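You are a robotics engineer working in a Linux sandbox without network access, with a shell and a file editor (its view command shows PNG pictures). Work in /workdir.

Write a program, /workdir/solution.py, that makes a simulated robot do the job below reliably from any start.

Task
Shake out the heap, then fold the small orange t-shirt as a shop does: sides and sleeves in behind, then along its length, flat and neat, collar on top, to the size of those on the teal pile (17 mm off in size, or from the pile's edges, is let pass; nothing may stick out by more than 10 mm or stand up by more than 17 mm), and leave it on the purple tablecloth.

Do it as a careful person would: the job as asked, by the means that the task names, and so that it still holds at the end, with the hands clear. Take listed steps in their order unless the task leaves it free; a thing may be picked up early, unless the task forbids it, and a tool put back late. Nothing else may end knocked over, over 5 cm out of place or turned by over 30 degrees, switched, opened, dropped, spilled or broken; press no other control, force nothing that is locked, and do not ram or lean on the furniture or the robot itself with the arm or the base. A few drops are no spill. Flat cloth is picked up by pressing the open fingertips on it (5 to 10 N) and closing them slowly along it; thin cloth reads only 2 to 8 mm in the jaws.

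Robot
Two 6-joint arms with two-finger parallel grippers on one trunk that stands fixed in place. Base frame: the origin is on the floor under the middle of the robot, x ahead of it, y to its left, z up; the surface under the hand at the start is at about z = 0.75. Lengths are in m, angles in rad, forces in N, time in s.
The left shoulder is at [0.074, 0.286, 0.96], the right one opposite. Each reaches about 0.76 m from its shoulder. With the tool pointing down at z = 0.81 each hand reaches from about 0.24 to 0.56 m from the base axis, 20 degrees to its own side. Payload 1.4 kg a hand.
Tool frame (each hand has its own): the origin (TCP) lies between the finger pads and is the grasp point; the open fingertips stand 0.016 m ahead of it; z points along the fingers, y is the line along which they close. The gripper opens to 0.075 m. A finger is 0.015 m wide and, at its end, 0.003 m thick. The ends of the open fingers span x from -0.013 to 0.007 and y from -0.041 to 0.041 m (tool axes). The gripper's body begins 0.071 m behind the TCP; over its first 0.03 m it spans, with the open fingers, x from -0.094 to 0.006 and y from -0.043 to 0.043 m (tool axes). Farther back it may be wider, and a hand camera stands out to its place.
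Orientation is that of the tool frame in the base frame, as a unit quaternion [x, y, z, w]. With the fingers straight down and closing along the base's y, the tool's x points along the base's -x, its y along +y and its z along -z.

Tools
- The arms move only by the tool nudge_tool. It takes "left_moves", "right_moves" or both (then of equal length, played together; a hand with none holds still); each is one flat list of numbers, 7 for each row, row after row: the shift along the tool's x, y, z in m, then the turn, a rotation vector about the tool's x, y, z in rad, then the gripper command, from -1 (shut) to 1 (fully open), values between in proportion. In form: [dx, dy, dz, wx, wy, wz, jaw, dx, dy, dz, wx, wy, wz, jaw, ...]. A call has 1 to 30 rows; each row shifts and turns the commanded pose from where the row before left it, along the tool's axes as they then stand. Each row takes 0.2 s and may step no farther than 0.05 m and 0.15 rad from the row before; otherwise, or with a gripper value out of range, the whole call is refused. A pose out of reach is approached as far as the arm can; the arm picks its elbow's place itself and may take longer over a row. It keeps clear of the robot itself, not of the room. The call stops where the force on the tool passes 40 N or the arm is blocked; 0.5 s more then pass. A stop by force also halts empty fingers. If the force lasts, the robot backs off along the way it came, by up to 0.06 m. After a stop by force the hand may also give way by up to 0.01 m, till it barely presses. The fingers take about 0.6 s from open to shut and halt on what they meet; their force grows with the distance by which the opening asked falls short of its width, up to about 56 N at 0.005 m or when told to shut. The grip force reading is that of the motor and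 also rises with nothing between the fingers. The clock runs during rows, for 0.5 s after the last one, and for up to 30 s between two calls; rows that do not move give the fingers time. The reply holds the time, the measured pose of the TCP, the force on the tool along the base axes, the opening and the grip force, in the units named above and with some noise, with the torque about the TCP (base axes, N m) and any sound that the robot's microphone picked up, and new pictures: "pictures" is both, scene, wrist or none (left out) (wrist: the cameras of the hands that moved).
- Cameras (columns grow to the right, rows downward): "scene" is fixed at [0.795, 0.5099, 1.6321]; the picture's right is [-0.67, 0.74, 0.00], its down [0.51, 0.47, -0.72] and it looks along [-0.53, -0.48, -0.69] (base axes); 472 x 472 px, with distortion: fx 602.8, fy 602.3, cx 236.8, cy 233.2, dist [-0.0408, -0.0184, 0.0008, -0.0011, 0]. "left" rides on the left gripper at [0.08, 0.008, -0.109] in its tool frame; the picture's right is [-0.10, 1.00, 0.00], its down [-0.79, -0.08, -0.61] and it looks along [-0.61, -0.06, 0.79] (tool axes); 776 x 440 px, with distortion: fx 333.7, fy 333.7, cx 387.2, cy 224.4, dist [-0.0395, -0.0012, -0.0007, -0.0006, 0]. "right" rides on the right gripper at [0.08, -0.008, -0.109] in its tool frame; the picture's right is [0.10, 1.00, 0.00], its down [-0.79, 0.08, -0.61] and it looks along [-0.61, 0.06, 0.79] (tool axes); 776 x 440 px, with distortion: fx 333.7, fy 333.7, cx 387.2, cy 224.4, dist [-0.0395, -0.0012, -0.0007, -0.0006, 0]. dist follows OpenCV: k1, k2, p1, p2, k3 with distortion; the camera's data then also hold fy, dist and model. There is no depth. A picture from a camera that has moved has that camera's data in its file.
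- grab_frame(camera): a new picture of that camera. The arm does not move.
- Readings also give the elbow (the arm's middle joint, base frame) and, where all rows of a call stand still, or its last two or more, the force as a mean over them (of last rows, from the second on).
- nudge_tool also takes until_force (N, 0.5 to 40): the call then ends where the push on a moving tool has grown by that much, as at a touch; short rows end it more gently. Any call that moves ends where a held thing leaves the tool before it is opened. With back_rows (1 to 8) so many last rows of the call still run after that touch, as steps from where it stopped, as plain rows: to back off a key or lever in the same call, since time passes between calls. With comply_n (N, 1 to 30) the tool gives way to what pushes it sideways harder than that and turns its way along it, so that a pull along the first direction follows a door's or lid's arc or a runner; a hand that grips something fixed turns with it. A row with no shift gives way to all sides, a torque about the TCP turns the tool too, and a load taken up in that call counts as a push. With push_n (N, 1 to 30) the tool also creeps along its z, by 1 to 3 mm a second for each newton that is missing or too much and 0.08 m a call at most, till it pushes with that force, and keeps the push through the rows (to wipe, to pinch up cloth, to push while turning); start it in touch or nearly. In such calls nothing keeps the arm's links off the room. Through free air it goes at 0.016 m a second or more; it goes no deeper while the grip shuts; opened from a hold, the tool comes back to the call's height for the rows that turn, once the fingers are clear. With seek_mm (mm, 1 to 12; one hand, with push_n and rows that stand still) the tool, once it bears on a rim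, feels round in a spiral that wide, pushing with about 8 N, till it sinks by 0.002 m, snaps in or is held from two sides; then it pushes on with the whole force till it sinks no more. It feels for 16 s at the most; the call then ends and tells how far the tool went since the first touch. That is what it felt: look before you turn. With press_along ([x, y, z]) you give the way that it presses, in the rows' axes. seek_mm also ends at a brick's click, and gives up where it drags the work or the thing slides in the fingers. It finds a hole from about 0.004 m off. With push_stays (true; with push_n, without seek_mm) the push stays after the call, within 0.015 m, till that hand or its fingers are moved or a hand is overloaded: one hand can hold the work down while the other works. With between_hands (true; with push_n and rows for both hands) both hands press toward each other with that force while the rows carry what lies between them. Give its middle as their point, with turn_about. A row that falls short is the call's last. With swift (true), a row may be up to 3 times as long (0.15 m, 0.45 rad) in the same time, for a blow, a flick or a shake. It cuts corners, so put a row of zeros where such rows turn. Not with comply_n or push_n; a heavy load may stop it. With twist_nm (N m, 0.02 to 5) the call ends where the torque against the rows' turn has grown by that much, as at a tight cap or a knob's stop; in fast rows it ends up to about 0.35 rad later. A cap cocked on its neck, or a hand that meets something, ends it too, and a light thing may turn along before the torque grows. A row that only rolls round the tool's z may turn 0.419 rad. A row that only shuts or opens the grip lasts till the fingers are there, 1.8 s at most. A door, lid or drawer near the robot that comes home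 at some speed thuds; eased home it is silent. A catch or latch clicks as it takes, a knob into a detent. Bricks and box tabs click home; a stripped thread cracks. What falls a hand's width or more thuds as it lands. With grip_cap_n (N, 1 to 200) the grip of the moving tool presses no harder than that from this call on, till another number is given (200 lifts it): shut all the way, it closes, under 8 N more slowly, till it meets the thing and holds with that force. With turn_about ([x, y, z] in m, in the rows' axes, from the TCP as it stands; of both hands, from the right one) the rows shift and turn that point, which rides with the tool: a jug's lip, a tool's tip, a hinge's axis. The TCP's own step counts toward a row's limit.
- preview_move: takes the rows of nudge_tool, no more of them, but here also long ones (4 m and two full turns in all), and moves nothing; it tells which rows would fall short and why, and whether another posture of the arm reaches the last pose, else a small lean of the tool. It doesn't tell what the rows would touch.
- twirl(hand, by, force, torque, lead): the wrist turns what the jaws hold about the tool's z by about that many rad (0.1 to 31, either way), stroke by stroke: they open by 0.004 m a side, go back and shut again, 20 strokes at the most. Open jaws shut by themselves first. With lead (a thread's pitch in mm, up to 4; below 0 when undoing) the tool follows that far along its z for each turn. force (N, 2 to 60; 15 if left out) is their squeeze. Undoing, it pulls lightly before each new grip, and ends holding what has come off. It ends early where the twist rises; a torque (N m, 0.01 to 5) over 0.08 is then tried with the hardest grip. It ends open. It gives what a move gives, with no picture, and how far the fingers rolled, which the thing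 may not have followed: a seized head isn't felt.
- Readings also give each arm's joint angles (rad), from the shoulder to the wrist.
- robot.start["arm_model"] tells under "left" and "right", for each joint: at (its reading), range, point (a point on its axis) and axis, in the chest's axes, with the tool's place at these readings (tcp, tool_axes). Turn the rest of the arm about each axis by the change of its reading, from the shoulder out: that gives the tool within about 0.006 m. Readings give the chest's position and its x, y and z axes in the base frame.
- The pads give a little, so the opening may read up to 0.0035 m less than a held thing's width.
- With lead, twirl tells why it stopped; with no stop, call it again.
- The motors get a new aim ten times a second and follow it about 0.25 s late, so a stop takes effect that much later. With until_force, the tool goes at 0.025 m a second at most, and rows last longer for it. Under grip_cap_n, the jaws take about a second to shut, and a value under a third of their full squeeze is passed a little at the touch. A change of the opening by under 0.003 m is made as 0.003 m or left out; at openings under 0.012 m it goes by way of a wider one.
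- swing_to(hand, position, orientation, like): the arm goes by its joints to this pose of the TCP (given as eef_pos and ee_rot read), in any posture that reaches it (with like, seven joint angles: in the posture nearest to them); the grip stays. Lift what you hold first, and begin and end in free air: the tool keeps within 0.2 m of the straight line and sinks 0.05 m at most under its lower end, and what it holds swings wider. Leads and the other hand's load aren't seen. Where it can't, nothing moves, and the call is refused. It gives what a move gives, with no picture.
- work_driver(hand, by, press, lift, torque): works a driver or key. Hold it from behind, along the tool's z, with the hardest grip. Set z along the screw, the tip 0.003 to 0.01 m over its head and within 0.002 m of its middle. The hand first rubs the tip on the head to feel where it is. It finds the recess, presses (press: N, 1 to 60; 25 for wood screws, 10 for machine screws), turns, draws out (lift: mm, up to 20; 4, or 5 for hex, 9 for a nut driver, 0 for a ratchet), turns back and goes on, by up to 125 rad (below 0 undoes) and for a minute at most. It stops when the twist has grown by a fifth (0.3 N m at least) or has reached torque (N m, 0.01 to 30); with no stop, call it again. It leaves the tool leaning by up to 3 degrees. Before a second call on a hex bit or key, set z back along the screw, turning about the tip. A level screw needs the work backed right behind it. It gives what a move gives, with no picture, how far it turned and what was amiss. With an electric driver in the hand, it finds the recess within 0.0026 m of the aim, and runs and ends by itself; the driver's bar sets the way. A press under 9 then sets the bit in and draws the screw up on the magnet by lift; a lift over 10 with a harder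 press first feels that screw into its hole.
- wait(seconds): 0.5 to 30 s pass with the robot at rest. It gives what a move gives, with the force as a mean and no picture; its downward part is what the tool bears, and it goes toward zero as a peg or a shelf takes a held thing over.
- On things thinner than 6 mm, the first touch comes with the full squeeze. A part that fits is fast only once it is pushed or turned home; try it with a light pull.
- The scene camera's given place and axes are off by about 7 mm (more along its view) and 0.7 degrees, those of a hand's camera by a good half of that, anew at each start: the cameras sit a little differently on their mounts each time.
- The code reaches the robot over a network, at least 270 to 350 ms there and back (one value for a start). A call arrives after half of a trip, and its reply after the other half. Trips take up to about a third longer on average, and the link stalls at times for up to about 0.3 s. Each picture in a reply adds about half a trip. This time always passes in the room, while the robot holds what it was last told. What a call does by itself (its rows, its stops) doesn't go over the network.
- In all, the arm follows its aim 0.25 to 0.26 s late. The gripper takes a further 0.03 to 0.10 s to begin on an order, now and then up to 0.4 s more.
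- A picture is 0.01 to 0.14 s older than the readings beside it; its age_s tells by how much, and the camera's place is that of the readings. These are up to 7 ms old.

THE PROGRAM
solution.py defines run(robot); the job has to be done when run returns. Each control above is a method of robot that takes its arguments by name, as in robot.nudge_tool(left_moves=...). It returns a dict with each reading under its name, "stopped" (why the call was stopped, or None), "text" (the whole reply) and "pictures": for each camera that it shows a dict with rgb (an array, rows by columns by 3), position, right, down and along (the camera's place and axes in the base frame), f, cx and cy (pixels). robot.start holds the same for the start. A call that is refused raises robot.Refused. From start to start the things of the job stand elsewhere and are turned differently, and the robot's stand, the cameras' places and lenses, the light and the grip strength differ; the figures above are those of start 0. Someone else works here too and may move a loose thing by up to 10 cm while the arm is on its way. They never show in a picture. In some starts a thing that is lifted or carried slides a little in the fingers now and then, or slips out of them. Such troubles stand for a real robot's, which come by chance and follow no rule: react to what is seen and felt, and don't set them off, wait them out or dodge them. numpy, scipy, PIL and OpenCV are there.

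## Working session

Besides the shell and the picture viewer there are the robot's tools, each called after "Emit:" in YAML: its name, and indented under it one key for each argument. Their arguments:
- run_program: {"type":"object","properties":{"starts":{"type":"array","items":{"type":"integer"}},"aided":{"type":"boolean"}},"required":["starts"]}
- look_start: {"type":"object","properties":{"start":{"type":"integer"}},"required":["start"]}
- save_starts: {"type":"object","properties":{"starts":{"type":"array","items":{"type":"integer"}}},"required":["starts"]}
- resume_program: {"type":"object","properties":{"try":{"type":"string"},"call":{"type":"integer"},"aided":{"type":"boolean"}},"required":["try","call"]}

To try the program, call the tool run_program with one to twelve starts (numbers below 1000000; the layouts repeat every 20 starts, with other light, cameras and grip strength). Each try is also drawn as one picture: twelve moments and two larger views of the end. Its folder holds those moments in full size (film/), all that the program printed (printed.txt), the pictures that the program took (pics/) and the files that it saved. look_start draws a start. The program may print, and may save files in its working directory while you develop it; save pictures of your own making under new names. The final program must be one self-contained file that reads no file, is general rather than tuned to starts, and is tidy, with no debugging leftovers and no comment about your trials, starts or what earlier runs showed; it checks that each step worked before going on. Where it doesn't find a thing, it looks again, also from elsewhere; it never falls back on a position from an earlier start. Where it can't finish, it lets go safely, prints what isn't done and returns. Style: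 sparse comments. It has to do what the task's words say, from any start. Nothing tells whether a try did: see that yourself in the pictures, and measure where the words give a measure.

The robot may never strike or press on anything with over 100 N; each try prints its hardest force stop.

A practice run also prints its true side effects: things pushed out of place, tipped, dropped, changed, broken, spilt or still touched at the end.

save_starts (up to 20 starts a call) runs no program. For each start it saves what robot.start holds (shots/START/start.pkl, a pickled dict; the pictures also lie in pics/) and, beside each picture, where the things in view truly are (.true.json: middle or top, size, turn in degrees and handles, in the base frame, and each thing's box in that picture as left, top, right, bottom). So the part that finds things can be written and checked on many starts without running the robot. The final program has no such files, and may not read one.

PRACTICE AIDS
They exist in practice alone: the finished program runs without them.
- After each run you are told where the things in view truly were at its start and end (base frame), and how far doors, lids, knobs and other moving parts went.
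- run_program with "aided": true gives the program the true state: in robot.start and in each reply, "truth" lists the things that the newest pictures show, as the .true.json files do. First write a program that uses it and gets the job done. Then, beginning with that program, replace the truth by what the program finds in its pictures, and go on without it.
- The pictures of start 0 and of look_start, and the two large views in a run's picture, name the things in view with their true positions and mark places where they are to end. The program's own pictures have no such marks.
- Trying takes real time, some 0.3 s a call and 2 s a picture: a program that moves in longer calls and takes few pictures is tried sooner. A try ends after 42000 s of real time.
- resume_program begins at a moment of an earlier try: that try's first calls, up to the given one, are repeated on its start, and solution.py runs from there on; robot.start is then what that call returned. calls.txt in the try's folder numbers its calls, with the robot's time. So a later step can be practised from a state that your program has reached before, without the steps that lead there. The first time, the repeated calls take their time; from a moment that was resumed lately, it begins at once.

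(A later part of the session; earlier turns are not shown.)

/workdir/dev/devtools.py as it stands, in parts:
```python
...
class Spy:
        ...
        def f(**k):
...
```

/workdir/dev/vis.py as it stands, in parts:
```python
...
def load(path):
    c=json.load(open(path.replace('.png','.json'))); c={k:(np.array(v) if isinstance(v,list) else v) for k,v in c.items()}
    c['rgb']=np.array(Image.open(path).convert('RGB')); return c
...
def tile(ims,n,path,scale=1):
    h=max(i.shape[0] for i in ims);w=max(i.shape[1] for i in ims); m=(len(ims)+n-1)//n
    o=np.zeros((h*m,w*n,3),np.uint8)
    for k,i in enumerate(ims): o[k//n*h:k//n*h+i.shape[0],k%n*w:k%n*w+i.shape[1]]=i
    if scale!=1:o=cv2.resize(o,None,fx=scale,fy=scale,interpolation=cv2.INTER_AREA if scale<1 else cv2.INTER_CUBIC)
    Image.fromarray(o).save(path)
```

View /workdir/pics/a.png

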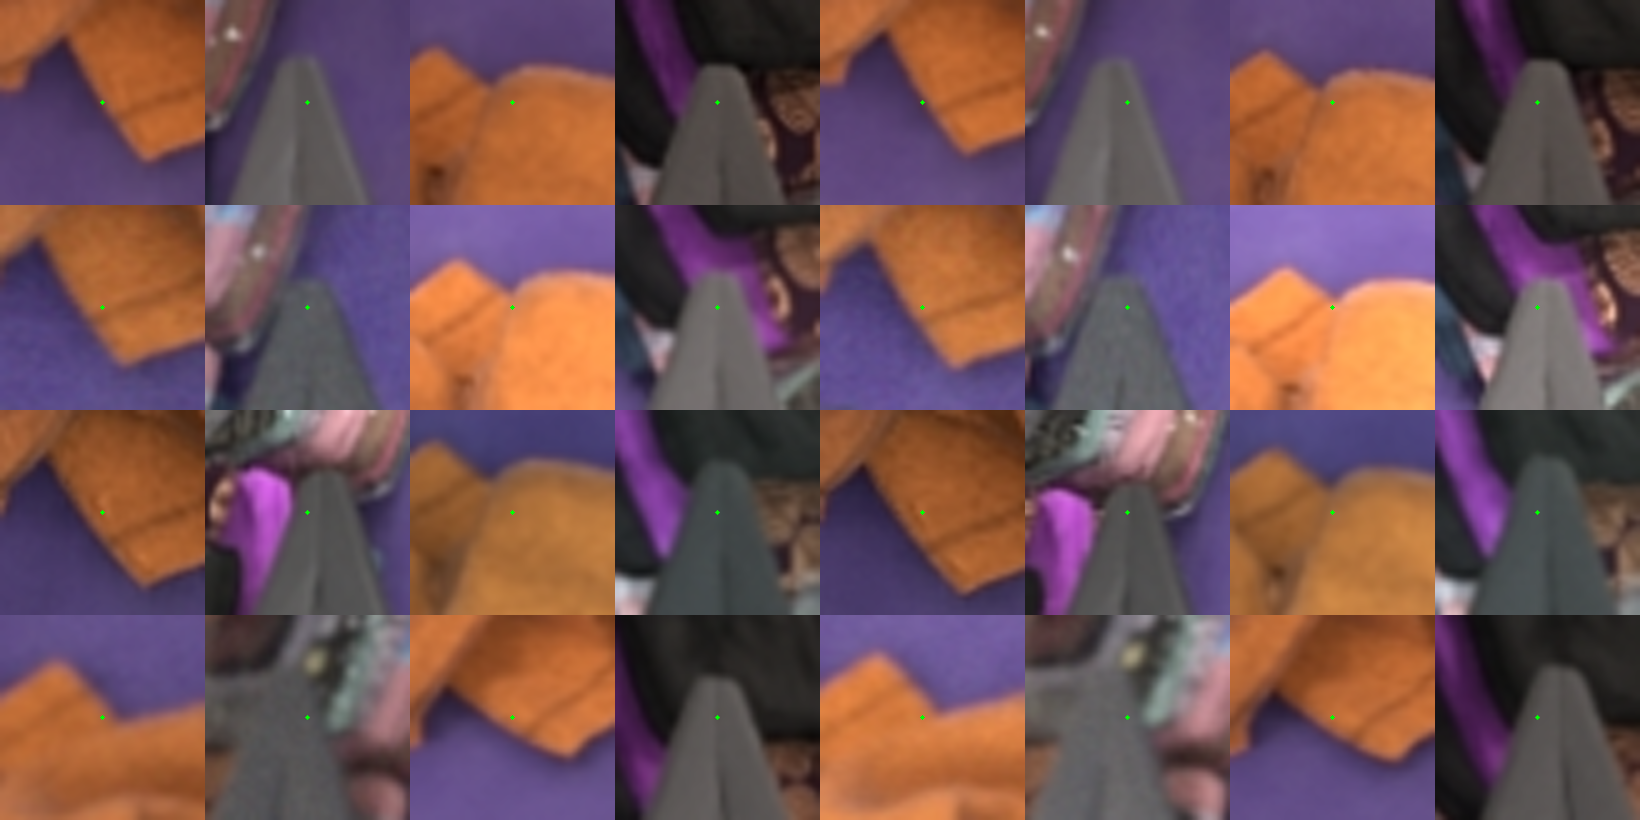

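```bash
cd /workdir/dev; python3 -c "
from vis import *
import glob
ims=[]
for s in [1,7]:
    fs=sorted(glob.glob(f'../runs/005_start{s}/pics/*left.png'))[1:4]
    ims+=[load(f)['rgb'][:,150:622] for f in fs]
    fs=sorted(glob.glob(f'../runs/005_start{s}/film/*.png')); print([f.split('/')[-1] for f in fs])
    ims+=[np.array(Image.open(f).convert('RGB')) for f in [fs[7],fs[9]]]
fs=sorted(glob.glob(f'../runs/005_start4/pics/*right.png'))[1:5]
ims+=[load(fs[0])['rgb'][:,:472]]+[load(f)['rgb'][:,150:622] for f in fs[1:]]
ims+=[np.array(Image.open(sorted(glob.glob(f'../runs/005_start4/film/*.png'))[5]).convert('RGB'))]
tile(ims,5,'../pics/a.png',0.75)
"; grep -h push_n ../runs/005*/log.txt | cut -c1-140
```

```text
['00_0s.png', '01_0s.png', '02_7s.png', '03_7s.png', '04_17s.png', '05_17s.png', '06_25s.png', '07_25s.png', '08_28s.png', '09_28s.png', '10_32s.png', '11_32s.png']
['00_0s.png', '01_0s.png', '02_5s.png', '03_5s.png', '04_11s.png', '05_11s.png', '06_19s.png', '07_19s.png', '08_22s.png', '09_22s.png', '10_27s.png', '11_27s.png']
#4 [  164|  17.1] nudge  left_moves=12 push_n=6 pictures=wrist | l [0.329 0.213 0.767] F=[-0.7, 0.3, 7.8] w=7.7 g=26.8
#4 [  143|  16.7] nudge  left_moves=12 push_n=6 pictures=wrist | l [0.447 0.127 0.771] F=[1.6, -1.5, 7.7] w=6.2 g=20.5
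#15 [  562|  55.1] nudge hang1 right_moves=12 push_n=6 pictures=wrist | r [ 0.354 -0.058  0.77 ] F=[0.5, -0.2, 7.0] w=4.0 g=8.0
#28 [  800|  92.2] nudge hang2 left_moves=12 push_n=6 pictures=wrist | l [0.399 0.03  0.772] F=[2.3, -2.3, 8.2] w=8.4 g=58.9
#4 [  188|  16.5] nudge  left_moves=12 push_n=6 pictures=wrist | l [0.316 0.142 0.776] F=[0.2, 0.4, 7.2] w=6.7 g=23.1
#15 [  553|  46.4] nudge hang1 right_moves=12 push_n=6 pictures=wrist | r [0.352 0.156 0.777] F=[-3.0, -3.6, 8.4] w=2.9 g=59.8
#4 [  178|  17.3] nudge  left_moves=12 push_n=6 pictures=wrist | l [0.411 0.072 0.772] F=[0.8, 0.4, 7.0] w=6.7 g=23.6
#15 [  557|  48.5] nudge hang1 right_moves=12 push_n=6 pictures=wrist | r [ 0.385 -0.063  0.767] F=[1.6, 3.0, 7.5] w=2.8 g=58.3
#28 [  768|  84.7] nudge hang2 left_moves=12 push_n=6 pictures=wrist | l [0.439 0.094 0.767] F=[0.5, -1.2, 9.3] w=3.1 g=57.5
#4 [  102|  18.0] nudge  left_moves=12 push_n=6 pictures=wrist | l [0.405 0.068 0.767] F=[-1.8, 1.1, 7.6] w=4.1 g=9.5
#15 [  408|  51.1] nudge hang1 right_moves=12 push_n=6 pictures=wrist | r [ 0.37  -0.075  0.769] F=[-1.0, 0.3, 7.7] w=8.3 g=33.2
#28 [  848|  91.3] nudge hang2 left_moves=12 push_n=6 pictures=wrist | l [ 0.387 -0.101  0.772] F=[0.4, -1.4, 7.8] w=5.3 g=10.3
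#4 [  171|  16.8] nudge  left_moves=12 push_n=6 pictures=wrist | l [0.328 0.213 0.772] F=[-1.3, 0.1, 8.4] w=7.0 g=23.9
#15 [  527|  45.5] nudge hang1 right_moves=12 push_n=6 pictures=wrist | r [ 0.348 -0.083  0.768] F=[-0.1, 0.1, 8.1] w=3.0 g=53.2
#28 [  777|  86.0] nudge hang2 left_moves=12 push_n=6 pictures=wrist | l [0.393 0.109 0.768] F=[0.8, -0.4, 8.3] w=4.8 g=11.0
#4 [  106|  11.4] nudge  left_moves=12 push_n=6 pictures=wrist | l [0.288 0.15  0.771] F=[-0.7, 0.3, 8.7] w=10.2 g=48.1
#4 [  105|  12.4] nudge  left_moves=12 push_n=6 pictures=wrist | l [0.421 0.131 0.774] F=[3.4, -2.4, 9.8] w=7.7 g=36.7
#15 [  499|  41.3] nudge hang1 right_moves=12 push_n=6 pictures=wrist | r [0.304 0.047 0.77 ] F=[-1.0, 1.2, 7.6] w=3.6 g=55.6
#28 [  814|  82.2] nudge hang2 left_moves=12 push_n=6 pictures=wrist | l [0.349 0.057 0.771] F=[0.5, -2.0, 8.6] w=6.3 g=14.9
```

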